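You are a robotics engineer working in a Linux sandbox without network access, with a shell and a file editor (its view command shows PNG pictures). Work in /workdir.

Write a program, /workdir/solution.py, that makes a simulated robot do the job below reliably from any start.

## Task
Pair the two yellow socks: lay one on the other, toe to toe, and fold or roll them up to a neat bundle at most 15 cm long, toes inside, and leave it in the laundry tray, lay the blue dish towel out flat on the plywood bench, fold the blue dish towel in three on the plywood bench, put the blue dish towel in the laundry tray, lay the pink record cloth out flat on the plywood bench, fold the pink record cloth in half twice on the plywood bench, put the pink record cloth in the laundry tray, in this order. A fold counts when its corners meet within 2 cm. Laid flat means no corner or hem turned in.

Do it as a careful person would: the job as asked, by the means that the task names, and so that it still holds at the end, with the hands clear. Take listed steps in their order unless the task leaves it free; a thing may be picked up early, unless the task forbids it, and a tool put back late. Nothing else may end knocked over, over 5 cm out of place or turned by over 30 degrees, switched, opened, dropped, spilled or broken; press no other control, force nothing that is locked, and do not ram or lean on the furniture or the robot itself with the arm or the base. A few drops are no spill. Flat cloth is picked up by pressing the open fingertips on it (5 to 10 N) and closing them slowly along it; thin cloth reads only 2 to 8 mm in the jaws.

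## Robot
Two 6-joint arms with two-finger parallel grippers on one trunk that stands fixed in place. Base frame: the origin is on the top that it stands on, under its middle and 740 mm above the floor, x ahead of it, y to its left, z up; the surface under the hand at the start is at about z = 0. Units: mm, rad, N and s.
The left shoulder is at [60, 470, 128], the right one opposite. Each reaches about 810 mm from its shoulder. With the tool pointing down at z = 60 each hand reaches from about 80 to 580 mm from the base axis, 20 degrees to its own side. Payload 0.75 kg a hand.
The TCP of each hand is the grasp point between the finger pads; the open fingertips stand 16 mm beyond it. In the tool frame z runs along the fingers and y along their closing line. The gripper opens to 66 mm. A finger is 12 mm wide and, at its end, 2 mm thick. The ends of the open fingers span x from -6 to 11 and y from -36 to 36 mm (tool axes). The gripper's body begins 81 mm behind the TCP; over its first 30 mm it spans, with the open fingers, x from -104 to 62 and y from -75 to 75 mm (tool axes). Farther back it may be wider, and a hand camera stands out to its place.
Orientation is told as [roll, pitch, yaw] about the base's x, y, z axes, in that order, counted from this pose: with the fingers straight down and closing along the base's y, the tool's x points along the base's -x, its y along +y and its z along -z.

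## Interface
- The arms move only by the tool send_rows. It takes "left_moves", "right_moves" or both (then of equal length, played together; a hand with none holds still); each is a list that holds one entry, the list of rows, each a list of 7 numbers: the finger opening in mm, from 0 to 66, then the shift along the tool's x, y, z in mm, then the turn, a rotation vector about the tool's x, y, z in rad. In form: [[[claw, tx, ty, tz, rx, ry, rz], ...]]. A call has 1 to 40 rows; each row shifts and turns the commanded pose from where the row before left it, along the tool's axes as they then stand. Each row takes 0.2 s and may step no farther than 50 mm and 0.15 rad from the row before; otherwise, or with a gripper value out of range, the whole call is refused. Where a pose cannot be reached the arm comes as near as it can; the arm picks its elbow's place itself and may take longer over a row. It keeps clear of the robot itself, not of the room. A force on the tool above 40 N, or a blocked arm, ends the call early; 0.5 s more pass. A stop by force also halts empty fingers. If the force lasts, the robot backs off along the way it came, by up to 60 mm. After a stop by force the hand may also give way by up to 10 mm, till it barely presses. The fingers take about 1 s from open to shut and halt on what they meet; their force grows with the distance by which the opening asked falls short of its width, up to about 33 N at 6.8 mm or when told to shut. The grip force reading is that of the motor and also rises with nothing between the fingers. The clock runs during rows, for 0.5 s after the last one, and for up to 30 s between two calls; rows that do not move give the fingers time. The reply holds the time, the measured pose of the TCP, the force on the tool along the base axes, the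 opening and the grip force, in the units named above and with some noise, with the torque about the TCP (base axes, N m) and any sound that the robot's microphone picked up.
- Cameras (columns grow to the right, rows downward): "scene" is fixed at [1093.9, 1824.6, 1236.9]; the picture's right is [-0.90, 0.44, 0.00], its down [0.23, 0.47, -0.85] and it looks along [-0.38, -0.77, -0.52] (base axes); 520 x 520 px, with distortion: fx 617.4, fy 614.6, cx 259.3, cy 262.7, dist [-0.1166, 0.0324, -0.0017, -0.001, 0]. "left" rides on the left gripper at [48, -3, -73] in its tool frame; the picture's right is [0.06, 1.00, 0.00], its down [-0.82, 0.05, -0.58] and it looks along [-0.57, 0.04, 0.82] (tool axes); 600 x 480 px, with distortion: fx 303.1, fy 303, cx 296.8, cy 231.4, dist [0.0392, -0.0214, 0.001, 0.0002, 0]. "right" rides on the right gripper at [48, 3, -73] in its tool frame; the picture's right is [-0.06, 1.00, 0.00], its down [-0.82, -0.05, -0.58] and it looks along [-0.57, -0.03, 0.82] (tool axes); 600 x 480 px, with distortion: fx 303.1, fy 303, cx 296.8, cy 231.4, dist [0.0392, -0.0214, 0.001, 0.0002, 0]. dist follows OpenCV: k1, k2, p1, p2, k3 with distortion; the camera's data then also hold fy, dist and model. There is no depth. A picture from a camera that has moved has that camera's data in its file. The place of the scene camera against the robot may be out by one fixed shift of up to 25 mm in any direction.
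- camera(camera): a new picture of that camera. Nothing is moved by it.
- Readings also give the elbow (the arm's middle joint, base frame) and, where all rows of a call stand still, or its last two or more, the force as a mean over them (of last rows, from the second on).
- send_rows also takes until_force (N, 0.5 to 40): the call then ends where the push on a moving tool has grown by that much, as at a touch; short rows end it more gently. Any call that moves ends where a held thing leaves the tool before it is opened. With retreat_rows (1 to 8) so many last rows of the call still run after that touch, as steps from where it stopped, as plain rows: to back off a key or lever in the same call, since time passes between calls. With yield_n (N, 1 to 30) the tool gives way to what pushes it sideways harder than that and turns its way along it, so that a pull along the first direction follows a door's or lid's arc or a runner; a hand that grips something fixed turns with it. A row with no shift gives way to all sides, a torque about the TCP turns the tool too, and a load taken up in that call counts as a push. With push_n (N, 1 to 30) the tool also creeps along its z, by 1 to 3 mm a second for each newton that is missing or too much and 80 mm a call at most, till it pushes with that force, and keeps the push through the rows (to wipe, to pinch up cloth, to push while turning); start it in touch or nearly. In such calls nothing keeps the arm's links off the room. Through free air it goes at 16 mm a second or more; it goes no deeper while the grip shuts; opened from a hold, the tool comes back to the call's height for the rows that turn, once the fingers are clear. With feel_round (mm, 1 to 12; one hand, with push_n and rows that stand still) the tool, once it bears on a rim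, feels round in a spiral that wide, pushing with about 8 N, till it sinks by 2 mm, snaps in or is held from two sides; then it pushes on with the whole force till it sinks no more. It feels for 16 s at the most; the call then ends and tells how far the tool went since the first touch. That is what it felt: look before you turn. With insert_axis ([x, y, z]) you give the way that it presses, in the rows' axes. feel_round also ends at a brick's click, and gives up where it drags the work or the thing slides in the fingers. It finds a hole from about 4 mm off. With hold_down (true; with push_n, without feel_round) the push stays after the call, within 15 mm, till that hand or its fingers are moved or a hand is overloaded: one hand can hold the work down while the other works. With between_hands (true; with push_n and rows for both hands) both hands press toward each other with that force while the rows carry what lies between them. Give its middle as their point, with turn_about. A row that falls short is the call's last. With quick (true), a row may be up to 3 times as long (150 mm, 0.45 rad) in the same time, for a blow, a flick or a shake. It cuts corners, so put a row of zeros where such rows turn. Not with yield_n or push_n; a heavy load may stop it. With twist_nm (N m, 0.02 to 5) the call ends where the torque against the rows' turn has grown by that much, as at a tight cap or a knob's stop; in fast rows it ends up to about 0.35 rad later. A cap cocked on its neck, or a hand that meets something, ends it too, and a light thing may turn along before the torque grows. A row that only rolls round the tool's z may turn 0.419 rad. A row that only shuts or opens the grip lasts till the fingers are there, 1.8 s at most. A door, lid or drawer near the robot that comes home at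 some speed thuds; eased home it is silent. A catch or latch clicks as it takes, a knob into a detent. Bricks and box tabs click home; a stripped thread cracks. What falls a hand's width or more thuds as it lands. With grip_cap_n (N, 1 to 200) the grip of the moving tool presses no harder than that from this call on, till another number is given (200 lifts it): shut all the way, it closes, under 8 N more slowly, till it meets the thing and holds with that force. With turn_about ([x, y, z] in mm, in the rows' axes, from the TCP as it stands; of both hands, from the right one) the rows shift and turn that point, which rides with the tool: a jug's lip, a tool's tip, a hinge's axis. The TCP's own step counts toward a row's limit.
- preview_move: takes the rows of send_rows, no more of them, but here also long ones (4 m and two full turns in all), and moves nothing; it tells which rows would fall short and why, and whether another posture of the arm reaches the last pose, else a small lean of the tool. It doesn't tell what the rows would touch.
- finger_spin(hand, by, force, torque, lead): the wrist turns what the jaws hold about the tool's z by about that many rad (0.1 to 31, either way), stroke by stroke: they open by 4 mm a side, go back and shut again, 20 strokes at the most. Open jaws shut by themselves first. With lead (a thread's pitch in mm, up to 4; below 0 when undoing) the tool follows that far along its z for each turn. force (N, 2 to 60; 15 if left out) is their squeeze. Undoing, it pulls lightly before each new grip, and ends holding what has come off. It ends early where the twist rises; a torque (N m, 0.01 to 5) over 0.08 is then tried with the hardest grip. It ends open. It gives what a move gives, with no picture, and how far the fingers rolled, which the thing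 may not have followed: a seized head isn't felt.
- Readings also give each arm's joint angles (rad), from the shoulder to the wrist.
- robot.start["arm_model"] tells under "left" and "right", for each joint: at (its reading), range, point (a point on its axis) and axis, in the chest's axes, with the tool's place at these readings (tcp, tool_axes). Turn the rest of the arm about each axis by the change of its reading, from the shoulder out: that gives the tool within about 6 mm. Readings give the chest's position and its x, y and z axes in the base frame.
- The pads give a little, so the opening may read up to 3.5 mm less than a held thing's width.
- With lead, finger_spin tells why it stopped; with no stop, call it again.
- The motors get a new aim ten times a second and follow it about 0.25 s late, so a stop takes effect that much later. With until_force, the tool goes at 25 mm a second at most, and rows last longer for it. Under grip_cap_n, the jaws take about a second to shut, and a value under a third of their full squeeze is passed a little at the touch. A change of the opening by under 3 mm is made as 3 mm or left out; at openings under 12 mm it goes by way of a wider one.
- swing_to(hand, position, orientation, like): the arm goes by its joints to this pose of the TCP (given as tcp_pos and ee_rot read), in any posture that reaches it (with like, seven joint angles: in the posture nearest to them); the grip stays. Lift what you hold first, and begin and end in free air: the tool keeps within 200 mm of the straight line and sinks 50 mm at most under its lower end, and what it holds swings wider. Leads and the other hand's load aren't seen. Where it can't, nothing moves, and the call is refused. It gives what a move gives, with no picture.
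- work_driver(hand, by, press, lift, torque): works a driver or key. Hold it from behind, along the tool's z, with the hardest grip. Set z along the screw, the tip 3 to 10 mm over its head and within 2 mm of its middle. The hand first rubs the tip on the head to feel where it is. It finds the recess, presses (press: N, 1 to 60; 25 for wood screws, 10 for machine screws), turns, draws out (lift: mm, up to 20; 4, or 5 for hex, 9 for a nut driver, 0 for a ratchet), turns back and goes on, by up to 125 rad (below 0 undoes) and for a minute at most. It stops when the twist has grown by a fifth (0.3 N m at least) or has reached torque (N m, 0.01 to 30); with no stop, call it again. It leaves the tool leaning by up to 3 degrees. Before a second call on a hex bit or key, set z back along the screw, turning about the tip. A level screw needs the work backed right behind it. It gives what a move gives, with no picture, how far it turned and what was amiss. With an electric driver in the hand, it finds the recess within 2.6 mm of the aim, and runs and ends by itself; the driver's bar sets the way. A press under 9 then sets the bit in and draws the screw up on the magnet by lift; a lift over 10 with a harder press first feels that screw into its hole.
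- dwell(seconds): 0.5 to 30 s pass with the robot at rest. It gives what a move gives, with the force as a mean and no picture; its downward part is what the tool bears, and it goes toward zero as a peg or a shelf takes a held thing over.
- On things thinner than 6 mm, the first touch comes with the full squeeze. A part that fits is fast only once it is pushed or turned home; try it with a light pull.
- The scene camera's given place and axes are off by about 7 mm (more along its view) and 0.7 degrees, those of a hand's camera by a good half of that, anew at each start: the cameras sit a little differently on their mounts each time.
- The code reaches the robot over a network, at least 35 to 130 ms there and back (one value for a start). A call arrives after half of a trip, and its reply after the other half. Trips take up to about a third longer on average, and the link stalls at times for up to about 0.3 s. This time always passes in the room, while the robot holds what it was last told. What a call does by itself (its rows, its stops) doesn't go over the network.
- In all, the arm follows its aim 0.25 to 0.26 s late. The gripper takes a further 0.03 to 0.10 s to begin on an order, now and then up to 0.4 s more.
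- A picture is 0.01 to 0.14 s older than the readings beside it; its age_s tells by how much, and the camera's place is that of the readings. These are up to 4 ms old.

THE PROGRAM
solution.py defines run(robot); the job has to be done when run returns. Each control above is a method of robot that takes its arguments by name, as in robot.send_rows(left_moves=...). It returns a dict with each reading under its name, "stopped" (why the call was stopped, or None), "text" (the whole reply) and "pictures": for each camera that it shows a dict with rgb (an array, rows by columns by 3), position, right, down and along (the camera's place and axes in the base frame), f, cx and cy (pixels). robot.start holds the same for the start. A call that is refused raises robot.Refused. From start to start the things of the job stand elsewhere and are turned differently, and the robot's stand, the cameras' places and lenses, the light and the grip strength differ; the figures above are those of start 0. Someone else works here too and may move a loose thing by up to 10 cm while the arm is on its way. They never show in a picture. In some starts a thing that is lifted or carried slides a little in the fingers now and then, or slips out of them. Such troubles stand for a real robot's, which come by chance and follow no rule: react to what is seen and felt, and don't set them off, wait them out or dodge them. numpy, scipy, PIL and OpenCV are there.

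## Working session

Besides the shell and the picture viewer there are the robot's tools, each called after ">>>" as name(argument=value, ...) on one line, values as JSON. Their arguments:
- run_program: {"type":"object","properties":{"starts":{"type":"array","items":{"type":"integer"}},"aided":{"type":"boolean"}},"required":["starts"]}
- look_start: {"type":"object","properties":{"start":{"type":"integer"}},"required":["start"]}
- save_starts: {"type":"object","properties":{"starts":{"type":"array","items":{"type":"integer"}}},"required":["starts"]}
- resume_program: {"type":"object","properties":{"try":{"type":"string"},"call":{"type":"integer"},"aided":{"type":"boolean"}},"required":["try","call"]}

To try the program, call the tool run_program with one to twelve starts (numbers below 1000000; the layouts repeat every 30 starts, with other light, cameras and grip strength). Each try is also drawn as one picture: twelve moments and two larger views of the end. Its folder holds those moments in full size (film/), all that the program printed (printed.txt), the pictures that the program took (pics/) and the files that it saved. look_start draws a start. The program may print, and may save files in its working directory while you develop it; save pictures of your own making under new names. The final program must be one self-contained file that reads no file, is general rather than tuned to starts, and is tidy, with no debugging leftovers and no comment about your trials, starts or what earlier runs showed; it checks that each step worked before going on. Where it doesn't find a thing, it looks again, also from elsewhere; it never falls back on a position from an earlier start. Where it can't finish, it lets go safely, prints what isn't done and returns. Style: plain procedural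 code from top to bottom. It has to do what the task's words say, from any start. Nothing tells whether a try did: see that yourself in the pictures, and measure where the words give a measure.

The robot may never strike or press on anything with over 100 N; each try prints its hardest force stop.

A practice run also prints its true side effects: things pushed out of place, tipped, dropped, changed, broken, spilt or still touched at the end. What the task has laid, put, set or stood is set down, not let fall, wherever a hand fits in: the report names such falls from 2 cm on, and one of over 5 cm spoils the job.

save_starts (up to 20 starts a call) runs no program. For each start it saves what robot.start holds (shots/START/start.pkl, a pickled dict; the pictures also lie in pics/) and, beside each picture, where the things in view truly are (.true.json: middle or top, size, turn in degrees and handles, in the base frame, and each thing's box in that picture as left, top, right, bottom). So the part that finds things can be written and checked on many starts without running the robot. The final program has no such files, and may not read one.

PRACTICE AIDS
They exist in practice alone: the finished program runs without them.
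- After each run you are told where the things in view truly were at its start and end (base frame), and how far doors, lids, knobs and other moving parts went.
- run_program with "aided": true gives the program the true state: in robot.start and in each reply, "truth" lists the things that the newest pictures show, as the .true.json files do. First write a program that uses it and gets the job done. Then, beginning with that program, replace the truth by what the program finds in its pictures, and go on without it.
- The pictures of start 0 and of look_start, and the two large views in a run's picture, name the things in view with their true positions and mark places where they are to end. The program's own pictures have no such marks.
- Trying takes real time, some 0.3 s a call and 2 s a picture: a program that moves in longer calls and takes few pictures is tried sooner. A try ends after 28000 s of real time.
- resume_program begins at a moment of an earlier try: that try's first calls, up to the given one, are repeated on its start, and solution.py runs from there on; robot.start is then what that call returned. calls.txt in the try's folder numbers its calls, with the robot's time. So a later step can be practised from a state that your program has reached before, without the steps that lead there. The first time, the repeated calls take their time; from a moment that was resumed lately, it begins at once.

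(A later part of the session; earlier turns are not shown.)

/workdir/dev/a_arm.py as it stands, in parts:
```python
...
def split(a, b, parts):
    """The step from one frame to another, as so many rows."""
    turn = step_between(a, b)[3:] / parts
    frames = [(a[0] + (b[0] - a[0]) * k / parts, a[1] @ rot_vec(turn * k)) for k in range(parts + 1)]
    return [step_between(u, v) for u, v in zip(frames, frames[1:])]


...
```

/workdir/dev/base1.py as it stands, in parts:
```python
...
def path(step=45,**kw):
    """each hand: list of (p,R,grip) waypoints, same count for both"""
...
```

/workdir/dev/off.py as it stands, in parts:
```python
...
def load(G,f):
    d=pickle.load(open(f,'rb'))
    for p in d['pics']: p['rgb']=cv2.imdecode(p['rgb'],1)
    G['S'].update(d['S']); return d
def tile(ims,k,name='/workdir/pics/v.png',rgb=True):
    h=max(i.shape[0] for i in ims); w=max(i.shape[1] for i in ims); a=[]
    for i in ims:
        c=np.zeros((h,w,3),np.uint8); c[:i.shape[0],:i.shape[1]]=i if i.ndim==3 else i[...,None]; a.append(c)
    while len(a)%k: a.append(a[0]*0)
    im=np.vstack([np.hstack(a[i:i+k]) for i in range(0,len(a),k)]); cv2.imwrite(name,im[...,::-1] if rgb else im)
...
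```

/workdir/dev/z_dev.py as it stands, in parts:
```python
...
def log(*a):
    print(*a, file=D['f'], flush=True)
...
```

View /workdir/pics/v.png

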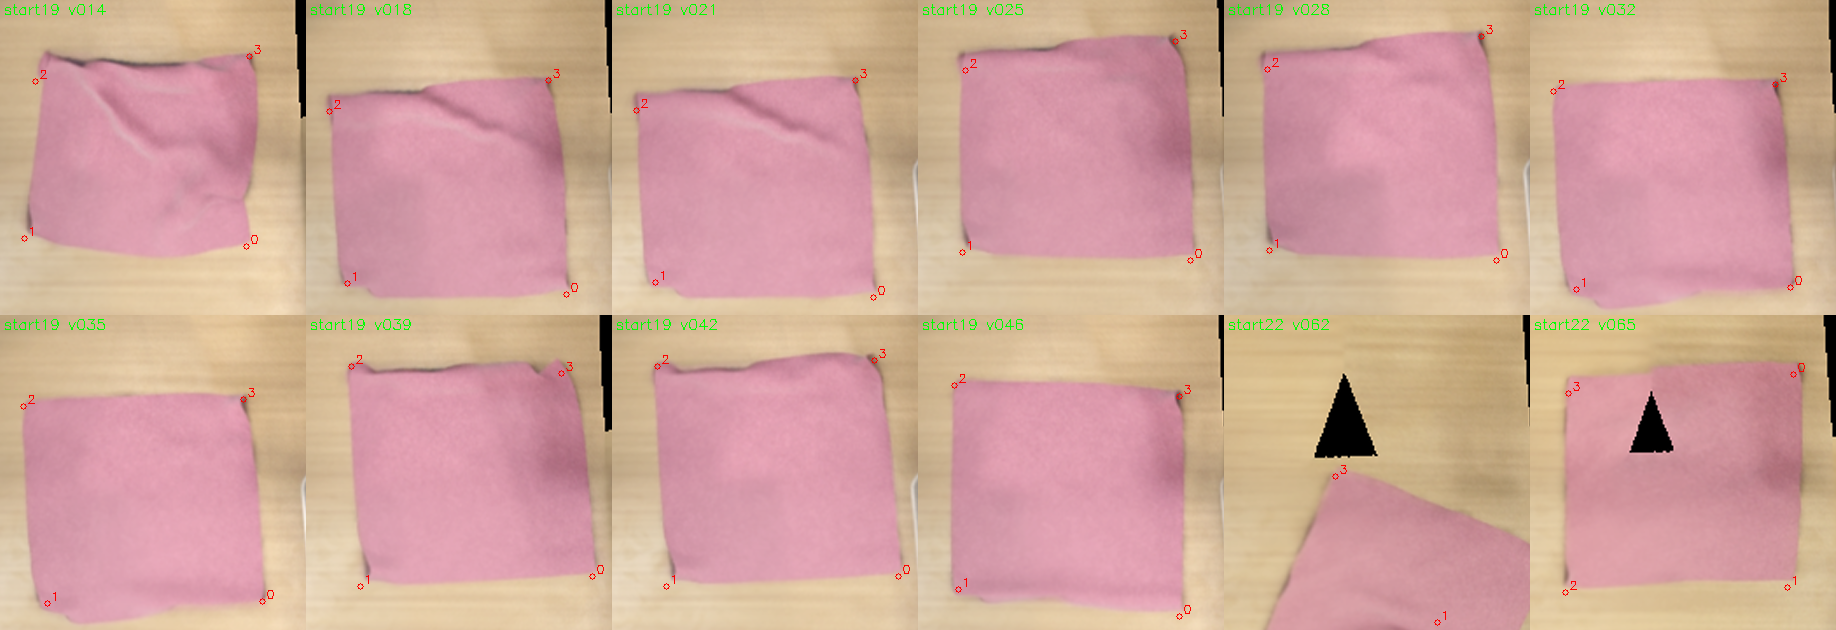

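```bash
cd /workdir; for s in 9 21 16 19 22; do echo "== $s"; grep -E "RES (fold|unstroked|size|tray)" runs/022_start$s/log.txt | sed 's/\.0//g; s/, /,/g' | cut -c1-260; done
```

```text
== 9
RES tray (array([452.,446.]),np.float64(6)) 0.79 [444,451,18] 97
RES unstroked [ 94.89 125.29] view 30 t 151.9 [[380,-6,15],[300,-46,1],[346,-5,54],[364,-16,68]] open 0.34 top 68 [[358,-36,32],[294,-48,11],[329,-31,47],[365,-24,47]] open 0.28 top 57
RES tray (array([454.,446.]),np.float64(7)) 0.84 [444,451,18] 97
RES tray (array([454.,446.]),np.float64(7)) 0.84 [444,451,18] 97
RES fold [[152,-111],[177,162],[558,-136],[579,134]]
RES unstroked sides [[271,271],[277,272]] off [[127,-4],[105,-11],[-10,10],[-3,13]] view 73 t 446.1 [[415,-125,13],[416,145,17],[571,144,5],[555,-124,1]] open 0.67 top 18
RES size [275.74 278.29] fill 0.98 sides [[270,269],[278,273]] off [[127,-7],[108,-13],[-9,9],[-2,13]] view 76 t 457.4 [[411,-126,13],[419,145,18],[570,142,4],[551,-126,1]] open 0.67 top 18
RES fold [[579,133],[553,-139],[311,158],[284,-119]]
== 21
RES tray (array([444.,434.]),np.float64(-6)) 0.69 [445,440,18] 84
RES fold [[163,-117],[167,151],[572,-112],[572,160]]
RES unstroked sides [[265,259],[275,273]] off [[-1,5],[-1,1],[-128,-3],[114,-15]] view 58 t 398.5 [[556,171,1],[562,-105,4],[435,-109,11],[412,146,2]] open 0.65 top 18
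RES size [265.34 277.5 ] fill 0.99 sides [[265,259],[274,274]] off [[-1,6],[0,2],[-128,-2],[113,-17]] view 61 t 408.6 [[552,173,1],[559,-105,4],[431,-109,11],[407,142,2]] open 0.65 top 18
RES fold [[553,167],[559,-107],[294,159],[294,-115]]
RES unstroked sides [[135,133],[274,274]] off [[16,1],[25,5],[-5,3],[-20,-20]] view 64 t 424.7 [[318,163,20],[321,-107,21],[426,-109,17],[415,142,2]] open 0.34 top 22
RES size [137.21 279.23] fill 0.98 sides [[135,134],[274,275]] off [[12,3],[22,5],[-4,3],[-23,-21]] view 66 t 433 [[316,163,18],[313,-109,18],[422,-111,17],[415,140,2]] open 0.34 top 22
RES tray (array([452.,436.]),np.float64(-7)) 0.82 [445,440,18] 84
RES tray (array([452.,436.]),np.float64(-7)) 0.82 [445,440,18] 84
RES size [147.21 282.21] fill 0.96 sides [[150,135],[275,273]] off [[15,-6],[29,4],[-16,3],[-32,-15]] view 72 t 459.2 [[336,569,39],[313,307,20],[418,296,14],[424,550,8]] open 0.35 top 39
== 16
RES tray (array([502.,412.]),np.float64(-6)) 0.66 [498,415,18] 84
RES fold [[437,176],[420,-81],[177,190],[166,-70]]
RES unstroked sides [[132,127],[264,266]] off [[-5,1],[0,3],[26,13],[15,-29]] view 42 t 343.7 [[183,196,2],[171,-65,5],[197,-55,22],[203,166,22]] open 0.51 top 22
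RES size [133.55 269.37] fill 0.96 sides [[132,125],[266,267]] off [[-3,1],[3,2],[21,9],[-9,-17]] view 44 t 352.6 [[186,196,1],[173,-68,5],[191,-61,22],[180,178,19]] open 0.51 top 22
RES fold [[189,195],[314,189],[170,-70],[302,-77]]
RES unstroked sides [[132,134],[125,120]] off [[12,55],[4,4],[6,6],[4,-1]] view 48 t 370.9 [[182,-12,28],[174,-63,2],[176,-61,3],[174,-68,5]] open 0.24 top 35
RES size [132.35 138.22] fill 0.96 sides [[134,135],[123,133]] off [[8,-8],[5,1],[7,3],[4,-7]] view 51 t 382.3 [[176,-73,12],[173,-64,1],[175,-62,2],[172,-72,7]] open 0.27 top 17
RES tray (array([504.,410.]),np.float64(-6)) 0.72 [498,415,18] 84
RES tray (array([506.,546.]),np.float64(0)) 0.47 [500,551,18] 90
RES size [123.83 150.2 ] fill 0.85 sides [[155,129],[102,123]] off [[-1,20],[17,-4],[21,2],[16,-5]] view 57 t 410.6 [[499,310,1],[517,286,3],[521,292,2],[516,285,7]] open 0.24 top 41
== 19
RES tray (array([454.,412.]),np.float64(5)) 0.85 [462,408,18] 95
RES fold [[450,192],[427,-73],[193,192],[184,-69]]
RES unstroked sides [[122,131],[268,269]] off [[54,1],[38,11],[4,0],[5,-8]] view 50 t 387.7 [[248,195,7],[232,-63,3],[198,-74,1],[199,186,4]] open 0.51 top 19
RES size [130.26 272.26] fill 0.96 sides [[123,131],[264,270]] off [[56,2],[34,9],[5,0],[8,-7]] view 53 t 399.6 [[252,196,6],[224,-61,5],[195,-70,1],[204,187,4]] open 0.5 top 21
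RES fold [[196,194],[327,194],[190,-70],[314,-76]]
RES unstroked sides [[129,139],[139,126]] off [[-59,-8],[52,3],[18,-1],[8,26]] view 57 t 418 [[249,-80,1],[232,-63,4],[198,-67,1],[188,-40,7]] open 0.27 top 40
RES size [138.  143.6] fill 0.91 sides [[131,139],[138,128]] off [[-57,-7],[56,1],[20,-3],[8,25]] view 60 t 428.8 [[251,-78,1],[233,-60,5],[197,-64,1],[185,-36,8]] open 0.28 top 39
RES tray (array([454.,412.]),np.float64(5)) 0.89 [462,408,18] 95
RES tray (array([454.,412.]),np.float64(5)) 0.89 [462,408,18] 95
RES size [134.88 141.13] fill 0.89 sides [[136,128],[133,119]] off [[-46,-27],[55,20],[16,-2],[0,28]] view 66 t 456.2 [[578,283,5],[547,295,8],[508,273,5],[492,303,12]] open 0.26 top 38
== 22
RES tray (array([428.,436.]),np.float64(-12)) 0.75 [435,430,18] 77
RES fold [[418,190],[418,-82],[153,195],[168,-72]]
RES fold [[419,179],[410,-86],[155,194],[172,-74]]
RES fold [[423,173],[400,-94],[170,198],[163,-66]]
RES fold [[423,162],[389,-97],[159,207],[155,-64]]
RES size [259.28 272.64] fill 0.95 sides [[240,264],[270,265]] off [[4,0],[8,-15],[15,-9],[-1,5]] view 38 t 247.9 [[389,-106,1],[435,140,1],[183,201,7],[148,-54,2]] open 0.94 top 13
RES fold [[168,210],[427,155],[149,-59],[385,-106]]
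RES unstroked sides [[253,255],[128,149]] off [[5,7],[-80,18],[96,-27],[1,-5]] view 42 t 265 [[392,-109,1],[333,48,20],[259,54,16],[145,-51,2]] open 0.51 top 36
RES size [146.27 255.23] fill 0.94 sides [[251,256],[129,149]] off [[4,5],[-79,14],[98,-28],[2,-4]] view 45 t 276.4 [[394,-110,1],[333,47,20],[258,46,16],[148,-58,2]] open 0.5 top 37
RES tray (array([424.,434.]),np.float64(-13)) 0.82 [435,430,18] 77
RES tray (array([424.,434.]),np.float64(-13)) 0.76 [435,430,18] 77
RES size [143.4  242.81] fill 0.76 sides [[170,265],[146,123]] off [[-53,3],[-3,-4],[23,-14],[13,-17]] view 52 t 304.7 [[496,252,54],[546,245,27],[408,283,11],[398,280,6]] open 0.37 top 56
```

```bash
cd /workdir; grep -nE "RES|stopped in" runs/022_start16/log.txt | sed 's/\.0\b//g; s/array//g; s/  */ /g' | cut -c1-330 | awk '/RES fold/{n++} n>=2' | head -24
```

```text
327:RES fold [[189, 195], [314, 189], [170, -70], [302, -77]]
336:RES pinch 66 {'left': 'err=[2. 1.] z=5 F=14.3 -> 2.5/7.6 off=[4. 3.] lean=[-0. -0.03]'}
339:RES down {'left': ([ 3., -1., 5.])}
346:RES unstroked sides [[132, 134], [125, 120]] off [[12, 55], [4, 4], [6, 6], [4, -1]] view 48 t 370.9 [[182, -12, 28], [174, -63, 2], [176, -61, 3], [174, -68, 5]] open 0.24 top 35
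356:RES size [132.35 138.22] fill 0.96 sides [[134, 135], [123, 133]] off [[8, -8], [5, 1], [7, 3], [4, -7]] view 51 t 382.3 [[176, -73, 12], [173, -64, 1], [175, -62, 2], [172, -72, 7]] open 0.27 top 17
361:RES tray (([504., 410.]), np.float64(-6)) 0.72 [498, 415, 18] 84
371:RES pinch 66 {'left': 'err=[2. 2.] z=6 F=15 -> 2.5/33 off=[4. 3.] lean=[-0. -0.03]'}
374:RES down {'left': ([ 5., -11., 25.])}
380:RES tray (([506., 546.]), np.float64(0)) 0.47 [500, 551, 18] 90
381:RES size [123.83 150.2 ] fill 0.85 sides [[155, 129], [102, 123]] off [[-1, 20], [17, -4], [21, 2], [16, -5]] view 57 t 410.6 [[499, 310, 1], [517, 286, 3], [521, 292, 2], [516, 285, 7]] open 0.24 top 41
382:RES flatten 0 share 0.24 view 57 t 410.6 [[499, 310, 1], [517, 286, 3], [521, 292, 2], [516, 285, 7]] open 0.24 top 41
383:RES trail left (([623.93, 303.54]), ([-0.8, 0.6])) [ 219. -148.6]
392:RES flatten 1 share 0.33 view 60 t 418.8 [[499, 310, 1], [517, 286, 3], [521, 292, 2], [516, 285, 7]] open 0.24 top 41
393:RES trail left (([545.81, 301.82]), ([0.61, 0.8 ])) [ 219. -148.6]
401:RES pinch 58 {'left': 'err=[-0. 0.] z=7 F=7.2 -> 1.8/3.6 off=[-3. -1.] lean=[0. 0.]'}
404:RES down {'left': ([4., 1., 1.])}
415:RES flatten 2 share 0.43 view 64 t 446.5 [[315, 29, 20], [445, 34, 1], [282, 35, 23], [205, -143, 12]] open 0.42 top 32
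416:RES hold 2.9 ({'left': (([438.41, 24.92]), ([ 0.13, -0.99])), 'right': (([296.04, 5.79]), ([ 0.13, -0.99]))}, 1.4372056793850083)
427:RES pinch 52 {'left': 'err=[-1. -1.] z=7 F=7.8 -> 2/25.9 off=[0. 2.] lean=[0.07 0.01]', 'right': 'err=[ 1. -1.] z=3 F=11.3 -> 3/4.8 off=[ 5. -4.] lean=[0.55 0.07]'}
430:[331] rows=2 t=462.7 real=2527 stopped in row 1 (left hand): the force on the tool changed by as much as was asked; the commanded pose now lies on the row's line, as far along as the tool got stops so far: 2, the hardest at 49 N stopped in row 1 (left hand): the force on the tool changed by as much as was asked; the commande
431:RES stretch 150 196 [-4.8, 7.9] [1.6, -4.8] ['2/26.4', '2/33'] stopped in row 1 (left hand): 
432:RES lay toward 176 334
435:RES down {'left': ([-3., -1., 8.]), 'right': ([-0., 3., 7.])}
466:RES crashed SystemError: time cap
```

```bash
cd /workdir; sed -n 362,376p runs/022_start16/log.txt | cut -c1-250; grep -n "RES fold" -A11 runs/022_start22/log.txt | grep -E "pinch|drift" | cut -c1-250 | head -12; python3 - <<'E'
import cv2,glob,numpy as np,sys
sys.path.insert(0,'/workdir/dev')
from off import *
ims=[]
for r,ks in (('022_start16',(52,53,54,55)),('022_start22',(26,))):
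    fs=sorted(glob.glob(f'/workdir/runs/{r}/v*.pkl'))
    for k in ks:
        for p in pickle.load(open(fs[k-1],'rb'))['pics']: ims.append(cv2.imdecode(p['rgb'],1))
tile(ims,3)
E
```

```text
[281] rows=6 t=390.2 real=2075  stops so far: 2, the hardest at 49 N | l [244.  12. 163.] [-0.08  0.   -0.02] lag[4. 3. 3.] Fz=-2.2 op=66.0/0.0
[282] cam left
    drift left [4. 4.] 0.97
[283] rows=1 t=391.2 real=2079  stops so far: 2, the hardest at 49 N | l [252.  40.  66.] [-0.07 -0.01 -0.  ] lag[ 6. -2. -3.] Fz=-1.8 op=66.0/0.1
[284] rows=1 t=392.1 real=2082  stops so far: 2, the hardest at 49 N | l [252.  40.  41.] [-0.07  0.01 -0.03] lag[ 5. -1.  7.] Fz=1.4 op=66.0/0.1
[285] rows=3 t=393.3 real=2087  stops so far: 2, the hardest at 49 N | l [248.  45.  10.] [-0.07  0.01 -0.03] lag[ 8. -1.  8.] Fz=1.6 op=66.0/0.1
[286] rows=2 t=394.3 real=2093  stops so far: 2, the hardest at 49 N | l [248.  44.   7.] [-0.07  0.01 -0.04] lag[ 8. -1.  8.] Fz=5.8 op=66.0/0.0
[287] rows=2 t=395.4 real=2100  stops so far: 2, the hardest at 49 N | l [248.  44.   6.] [-0.08  0.01 -0.04] lag[ 9. -2. 12.] Fz=15.0 op=66.0/0.1
[288] rows=13 t=398.6 real=2132  stops so far: 2, the hardest at 49 N | l [248.  11.  28.] [-0.07 -0.   -0.01] lag[ 4.  3. -7.] Fz=-1.5 op=2.5/33.0
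RES pinch 66.0 {'left': 'err=[2. 2.] z=6 F=15.0 -> 2.5/33.0 off=[4. 3.] lean=[-0.   -0.03]'}
[289] rows=20 t=403.2 real=2180  stops so far: 2, the hardest at 49 N | l [585. 344.  39.] [-0.11  0.01 -0.01] lag[  1. -15.   7.] Fz=9.8 op=2.5/33.3
[290] rows=2 t=404.3 real=2197  stops so far: 2, the hardest at 49 N | l [591. 363.  39.] [-0.12  0.04 -0.03] lag[  6. -25.  26.] Fz=21.4 op=2.5/32.9
RES down {'left': array([  5., -11.,  25.])}
[291] rows=3 t=405.9 real=2214  stops so far: 2, the hardest at 49 N | l [585. 394.  60.] [-0.09 -0.03 -0.  ] lag[ -0.   4. -14.] Fz=-3.8 op=30.5/0.0
[292] rows=7 t=407.9 real=2223  stops so far: 2, the hardest at 49 N | l [460. 475. 356.] [ 1.58  0.1  -0.01] lag[ 5.  5. -3.] Fz=-3.0 op=66.0/0.0
188-    drift left [4. 0.] 0.99
189-    drift right [0. 2.] 0.99
195-RES pinch 52 {'left': 'err=[1. 1.] z=6 F=12.2 -> 0.0/0.0 off=[-2.  4.] lean=[-0.   -0.18]', 'right': 'err=[ 0. -1.] z=-0 F=8.3 -> 2.2/19.5 off=[-0. -7.] lean=[0.01 0.18]'}
205-    drift left [6. 0.] 0.98
206-    drift right [0. 2.] 0.99
211-RES pinch 52 {'left': 'err=[0. 3.] z=6 F=10.7 -> 0.0/0.0 off=[-4.  3.] lean=[-0.01 -0.18]', 'right': 'err=[-0. -3.] z=-0 F=7.5 -> 1.8/10.2 off=[-2. -6.] lean=[0.01 0.18]'}
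223-    drift left [2. 0.] 0.99
224-    drift right [-2.  0.] 0.98
229-RES pinch 52 {'left': 'err=[-1.  2.] z=6 F=11.2 -> 0.0/2.8 off=[-3.  4.] lean=[-0.02 -0.18]', 'right': 'err=[ 2. -2.] z=-0 F=10.9 -> 1.8/12.2 off=[-3. -7.] lean=[0.02 0.18]'}
239-    drift left [4. 0.] 0.98
240-    drift right [-2.  2.] 0.98
245-RES pinch 52 {'left': 'err=[-1.  2.] z=6 F=8.8 -> 0.0/25.8 off=[-3.  5.] lean=[-0.03 -0.18]', 'right': 'err=[ 1. -1.] z=0 F=12.2 -> 1.8/8.4 off=[-1. -7.] lean=[0.03 0.18]'}
```

View /workdir/pics/v.png

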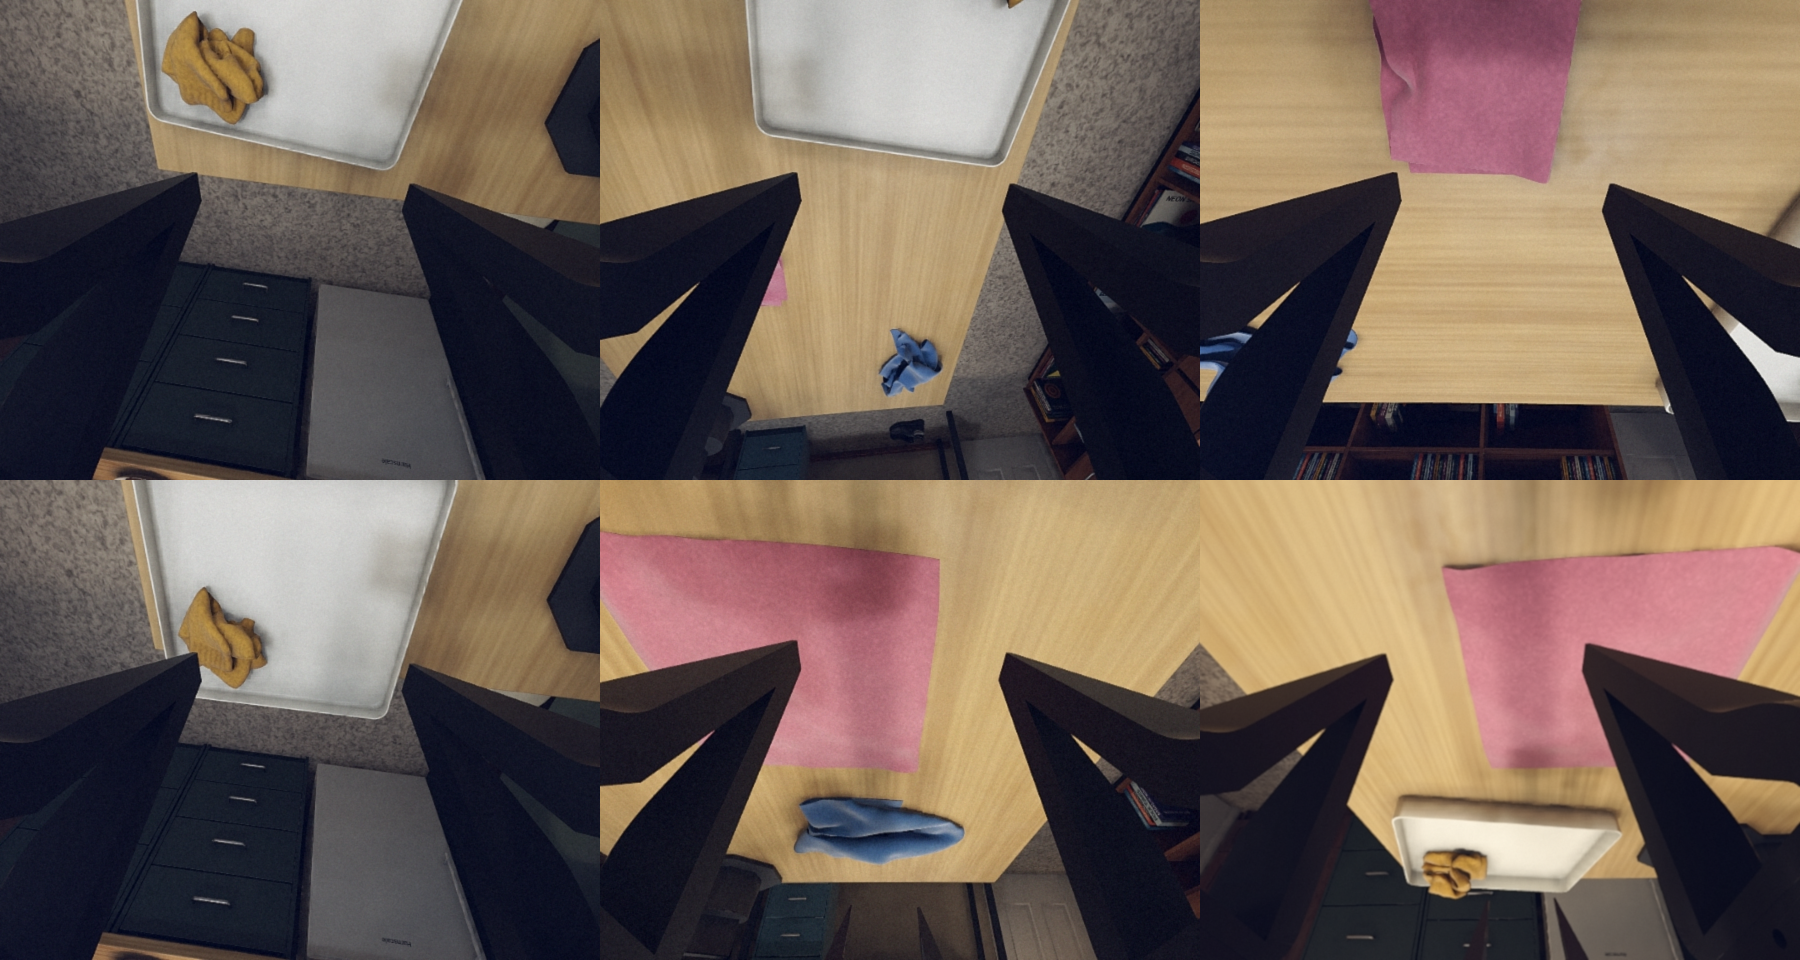

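```bash
cd /workdir; grep -h "RES stretch" runs/022_*/log.txt | cut -c13-100 | sed "s/stopped in row/stop/; s/ hand.*//" | paste - - | head -30; sed -n 1,39p dev/x2.py | cut -c1-200; grep -n "depth\|DEPTH" dev/x3.py dev/x4.py | cut -c1-170 | head -12
```

```text
395 442 [-6.9, 4.4] [-7.9, 3.3] ['1.8/13.8', '13.3/22.6'] None	162 180 [-6.3, 3.4] [4.7, -4.7] ['2.6/6.9', '2.3/16.4'] stop 1 (right
186 442 [-6.3, 8.3] [-8.0, 9.6] ['2.6/16.3', '2.9/20.8'] None	409 443 [-6.1, 3.4] [-6.4, 3.5] ['1.8/18.7', '1.8/9.1'] None
221 295 [-10.3, 10.2] [-2.1, 1.6] ['2.6/16.1', '0.3/0.1'] stop 2 (right	323 442 [-7.9, 4.1] [-6.9, 3.8] ['2.1/5.9', '2.1/9.4'] None
386 442 [-7.4, 3.1] [-10.0, 6.1] ['3.6/9.8', '2.6/6.5'] None	169 442 [-6.5, 6.0] [-3.8, 5.0] ['1.8/7.0', '1.8/8.0'] None
395 442 [-6.5, 3.3] [-6.7, 2.9] ['1.9/17.4', '2.7/8.1'] None	192 201 [-7.5, 9.3] [1.6, -3.0] ['2.2/28.1', '2.2/22.6'] stop 1 (left
157 184 [-6.4, 7.0] [2.2, -2.1] ['2.1/9.9', '1.8/10.2'] stop 1 (right	172 182 [-6.6, 8.9] [2.6, -2.9] ['1.8/33.0', '2.6/10.3'] stop 1 (right
226 245 [-7.8, 7.9] [4.1, -4.9] ['1.9/9.6', '1.3/26.5'] stop 1 (left	161 241 [-5.7, 6.6] [1.7, -1.1] ['2.9/6.2', '2.4/13.4'] stop 2 (left
221 230 [-9.3, 9.7] [3.0, -2.7] ['2.5/28.2', '2.5/26.7'] stop 1 (left	233 246 [-8.0, 7.9] [3.4, -4.0] ['2.1/13.1', '1.6/8.6'] stop 1 (right
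227 230 [-10.7, 11.2] [2.2, -3.3] ['2.4/31.6', '1.9/31.7'] stop 1 (left	231 247 [-7.1, 7.3] [3.7, -4.4] ['2.7/7.6', '2.1/13.4'] stop 1 (left
189 320 [-5.7, 9.5] [-7.1, 10.4] ['2.2/22.4', '2.5/19.9'] None	253 285 [-5.0, 8.2] [0.8, -2.6] ['2.5/20.3', '2.8/26.7'] stop 1 (right
273 320 [-9.6, 5.3] [-12.1, 8.5] ['2.0/22.8', '2.2/32.6'] None	157 195 [-3.9, 6.9] [1.4, -3.5] ['9.5/30.3', '1.5/22.6'] stop 1 (right
150 196 [-4.8, 7.9] [1.6, -4.8] ['2.0/26.4', '2.0/33.0'] stop 1 (left	169 202 [-6.7, 6.0] [2.1, -2.0] ['2.4/29.5', '2.2/25.8'] stop 1 (right
365 372 [-10.3, 6.9] [4.0, -0.5] ['2.5/14.7', '1.9/33.1'] stop 1 (right	381 395 [-8.7, 5.0] [2.0, 1.6] ['2.2/17.3', '1.8/10.1'] stop 1 (right
385 394 [-9.4, 5.7] [2.6, -0.5] ['1.9/32.7', '2.2/33.1'] stop 1 (right	376 387 [-8.3, 4.5] [1.9, 0.7] ['2.5/16.8', '1.8/33.1'] stop 1 (right
387 393 [-7.0, 6.0] [2.4, -1.0] ['2.2/22.8', '2.4/26.4'] stop 1 (left	378 395 [-9.1, 6.8] [2.0, 0.2] ['2.2/32.6', '1.8/25.5'] stop 1 (left
383 439 [-10.6, 5.9] [-2.7, 0.0] ['2.7/6.2', '0.0/25.7'] stop 1 (right	419 453 [-6.1, 2.9] [-6.7, 4.0] ['1.9/14.4', '1.9/12.4'] None
351 375 [-7.3, 4.4] [3.5, -1.1] ['9.6/31.7', '10.6/33.3'] stop 1 (right	233 236 [-11.2, 9.9] [2.6, -3.7] ['2.2/24.1', '2.2/28.8'] stop 1 (left
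287 361 [-6.1, 5.8] [1.3, 2.1] ['2.2/4.6', '2.6/9.2'] stop 2 (left	220 281 [-13.4, 12.9] [-0.9, -0.6] ['2.6/20.6', '0.0/16.1'] stop 1 (right
212 216 [-9.7, 11.4] [3.1, -2.7] ['2.2/21.0', '2.9/7.5'] stop 1 (right	225 224 [-9.3, 10.2] [3.6, -4.3] ['2.2/20.4', '2.2/14.7'] stop 1 (left
290 324 [-7.5, 4.6] [-8.3, 5.3] ['1.4/22.8', '2.5/33.3'] None	159 280 [-5.4, 7.2] [-0.5, -1.6] ['2.2/32.8', '8.3/26.0'] stop 2 (left
151 156 [-7.7, 10.4] [1.1, -4.3] ['2.6/8.5', '2.2/20.2'] stop 1 (left	162 169 [-5.7, 10.7] [1.3, -3.8] ['2.4/25.2', '3.1/21.5'] stop 1 (left
193 209 [-5.9, 9.8] [1.5, -5.2] ['4.0/24.9', '2.2/11.3'] stop 1 (left	298 332 [-9.3, 4.7] [-8.7, 5.2] ['1.8/7.5', '2.2/14.0'] None
280 320 [-7.4, 3.8] [-9.2, 4.4] ['2.2/25.6', '2.2/7.5'] None	271 320 [-9.1, 3.8] [-12.5, 8.5] ['2.2/22.6', '2.2/24.5'] None
193 219 [-4.9, 10.7] [0.3, -5.0] ['2.0/16.1', '1.8/19.3'] stop 1 (left	173 238 [-6.3, 6.4] [2.5, -2.1] ['2.3/26.8', '2.0/22.4'] stop 1 (right
314 361 [-8.2, 4.7] [3.4, -1.1] ['2.0/4.6', '10.9/18.9'] stop 2 (right	229 233 [-9.3, 10.6] [1.4, -3.0] ['2.8/7.9', '1.9/8.6'] stop 1 (left

def main(robot):
    begin(robot); s = use_ref(robot)
    k = [1, 5, 7, 9, 10, 3].index(s)
    flat = max(D['truth']['yellow sock'], key=lambda t: t['lies_open'])
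    P = np.array([flat['own_corners'][0][:2], np.mean(flat['own_corners'][2:], 0)[:2]]); p = P[P[:, 1].argmax()]; p = p + 25 * unit(xy(flat['neck']) - p)
    log('RES sock', pinch2({'left': at('left', p, bearing('left', p))}, op=50))
    move({'left': pose((470, 450), 300, 0)}, {'left': pose((470, 450), 60, 0)}, {'grip': dict(left=66)}, {'left': pose((350, 300), 300, -0.5)})
    V = [(60, 20, 0, 10, 6), (60, 25, 1.57, 10, 6), (45, 15, 0, 6, 6), (60, 35, 0, 10, 1), (45, 20, 1.57, 6, 1), (66, 35, 0, 6, 10)]
    for n in range(6):
        op, inset, turn, depth, rows = V[(k + n) % 6]
        A = corners('blue')[2, :2]; d = unit(xy(truth('blue')['centre']) - A); A = A + inset * d
        yaw = angle_of(d) + 1.57 + turn; yaw = bearing('right', A) + wrap(2 * (yaw - bearing('right', A))) / 2
        i = pinch2({'right': at('right', A, yaw)}, op, depth, rows); snap('right')
        good = corners('blue')[2, 2] > 25
        log('RES heap', V[(k + n) % 6], good, i)
        if good: break
        release(['right'], 60)
    move({'right': pose((560, -260), 480, 0.8)}, {'right': pose((560, -200), 440, 0.8)}, {'right': pose((380, 20), 120, 0.8)}, {'right': pose((290, 130), 10, 0.8)})
    release(['right'])
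    overview('dragged', 'blue')
    for it in range(3):
        C = corners('blue')[:, :2]; mid = xy(truth('blue')['centre'])
        ids = sorted([2, 3], key=lambda i: -C[i][1]); T = {}
        op, inset, turn, depth, rows = V[(k + it) % 6]
        for h, i in zip(HANDS, ids):
            d = unit(mid - C[i]); p = C[i] + inset * d
            yaw = angle_of(d) + 1.57 + turn; T[h] = at(h, p, bearing(h, p) + wrap(2 * (yaw - bearing(h, p))) / 2)
        info = pinch2(T, op, depth, rows); snap('left'); snap('right')
        good = corners('blue')[ids, 2] > 25
        log('RES two', V[(k + it) % 6], good, info)
        if good.all():
            w = 138 - inset * 0.8; Y = {h: -0.6 * SIDE[h] for h in HANDS}
            move({h: pose((480, 20 + SIDE[h] * w), 410, Y[h]) for h in HANDS}, {h: pose((570, 20 + SIDE[h] * w), 400, Y[h]) for h in HANDS})
            robot.camera(camera='scene'); tlog('blue')
            move({h: pose((550, 20 + SIDE[h] * w), 300, Y[h]) for h in HANDS}, {h: pose((300, 20 + SIDE[h] * w), 50, Y[h]) for h in HANDS}, {h: pose((200, 20 + SIDE[h] * w), 12, Y[h]) for h in HANDS})
        else: move({h: raised(T[h], 12) for h in HANDS})
        release(HANDS, 50)
        overview('laid', 'blue')
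dev/x4.py:9:    op, depth, side = V
dev/x4.py:18:        if pinch({h: stance(h, p + (depth + 5 + 8 * n - op / 2) * dd, angle_of(dd) + 1.57)}, op): return True
dev/x4.py:22:    op, depth, side = V
dev/x4.py:23:    return stance(h, at + side * e + (depth - op / 2) * n, angle_of(e), lean=0.15)
dev/x4.py:102:    op, depth, _ = VS[k % len(VS)]
dev/x4.py:105:    def end_pose(h, p, neck, toe): d = unit(neck - p); return stance(h, p + (depth + 10 * toe - op / 2) * d, angle_of(d) + 1.57)
dev/x4.py:136:    goal = E[1] - (depth + 10 + 15) * leg; B = stance(h, goal, angle_of(leg) + 1.57, 30); B[3] = A[3] + wrap(2 * (B[3] - A[3])) / 2
```

```bash
cd /workdir; grep -n "RES fold" -A9 runs/022_start22/log.txt | head -11 | cut -c1-330; python3 - <<'E'
import re,glob,numpy as np
rows=[]
for f in glob.glob('/workdir/runs/0[12][0-9]_start*/log.txt'):
    if int(f.split('/')[-2][:3])<17: continue
    for l in open(f):
        if l.startswith('RES pinch 52'):
            for m in re.finditer(r"'(left|right)': 'err=\[(.*?)\] z=(-?\d+) F=([\d.-]+) -> ([\d.]+)/([\d.]+)",l): rows.append((f.split('/')[-2],m[1],int(m[3]),float(m[4]),float(m[5])))
F=np.array([r[3] for r in rows]); o=np.array([r[4] for r in rows])
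for lo,hi in ((0,8),(8,10),(10,12),(12,14),(14,30)): k=(F>=lo)&(F<hi); print(lo,hi,k.sum(),(o[k]<0.4).sum())
print([r for r in rows if r[4]<0.4]); print(np.histogram(o,np.arange(0,4,0.3)))
E
```

```text
184:RES fold [[418.0, 190.0], [418.0, -82.0], [153.0, 195.0], [168.0, -72.0]]
185-[142] rows=4 t=194.5 real=956  | l [386. 205. 153.] [-1.59  0.01 -0.18] lag[2. 4. 5.] Fz=2.7 op=65.9/0.0 | r [382. -94. 148.] [1.54 0.02 0.17] lag[-1. -3.  1.] Fz=3.0 op=65.9/0.0
186-[143] cam left
187-[144] cam right
188-    drift left [4. 0.] 0.99
189-    drift right [0. 2.] 0.99
190-[145] rows=2 t=196.0 real=961  | l [412. 180.  60.] [-1.59 -0.   -0.17] lag[-1.  5.  0.] Fz=0.7 op=52.6/0.0 | r [406. -68.  57.] [1.53 0.   0.15] lag[-3. -4. -2.] Fz=-0.9 op=52.6/0.0
191-[146] rows=1 t=197.0 real=963  | l [416. 176.  26.] [-1.59  0.   -0.17] lag[2. 2. 3.] Fz=2.8 op=52.6/0.1 | r [409. -65.  20.] [1.53 0.02 0.17] lag[ 0. -2.  4.] Fz=1.8 op=52.6/0.1
192-[147] rows=3 t=198.2 real=968  | l [413. 176.   6.] [-1.59  0.01 -0.18] lag[5. 2. 4.] Fz=5.8 op=52.6/0.1 | r [409. -65.  -0.] [1.53 0.02 0.17] lag[ 2. -0.  5.] Fz=8.9 op=52.6/0.6
193-[148] rows=2 t=199.3 real=972  | l [414. 175.   6.] [-1.59  0.01 -0.18] lag[5. 1. 8.] Fz=12.2 op=52.6/0.2 | r [410. -65.  -0.] [1.53 0.02 0.17] lag[ 2. -0.  5.] Fz=8.3 op=52.6/0.1
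--
0 8 31 1
8 10 71 2
10 12 76 7
12 14 30 2
14 30 26 1
[('017_start0', 'right', 2, 11.1, 0.0), ('017_start7', 'right', 3, 12.8, 0.0), ('017_start4', 'left', 1, 14.7, 0.0), ('017_start6', 'right', 1, 7.1, 0.0), ('022_start25', 'right', 5, 9.1, 0.0), ('022_start22', 'left', 6, 11.5, 0.0), ('022_start22', 'left', 5, 11.4, 0.0), ('022_start22', 'left', 6, 12.2, 0.0), ('022_start22', 'left', 6, 10.7, 0.0), ('022_start22', 'left', 6, 11.2, 0.0), ('022_start22', 'left', 6, 8.8, 0.0), ('022_start22', 'right', 2, 10.3, 0.0), ('022_start22', 'left', 6, 11.2, 0.0)]
(array([13,  0,  0,  0,  2, 16, 65, 63, 47, 13,  2,  1,  1]), array([0. , 0.3, 0.6, 0.9, 1.2, 1.5, 1.8, 2.1, 2.4, 2.7, 3. , 3.3, 3.6,
       3.9]))
```

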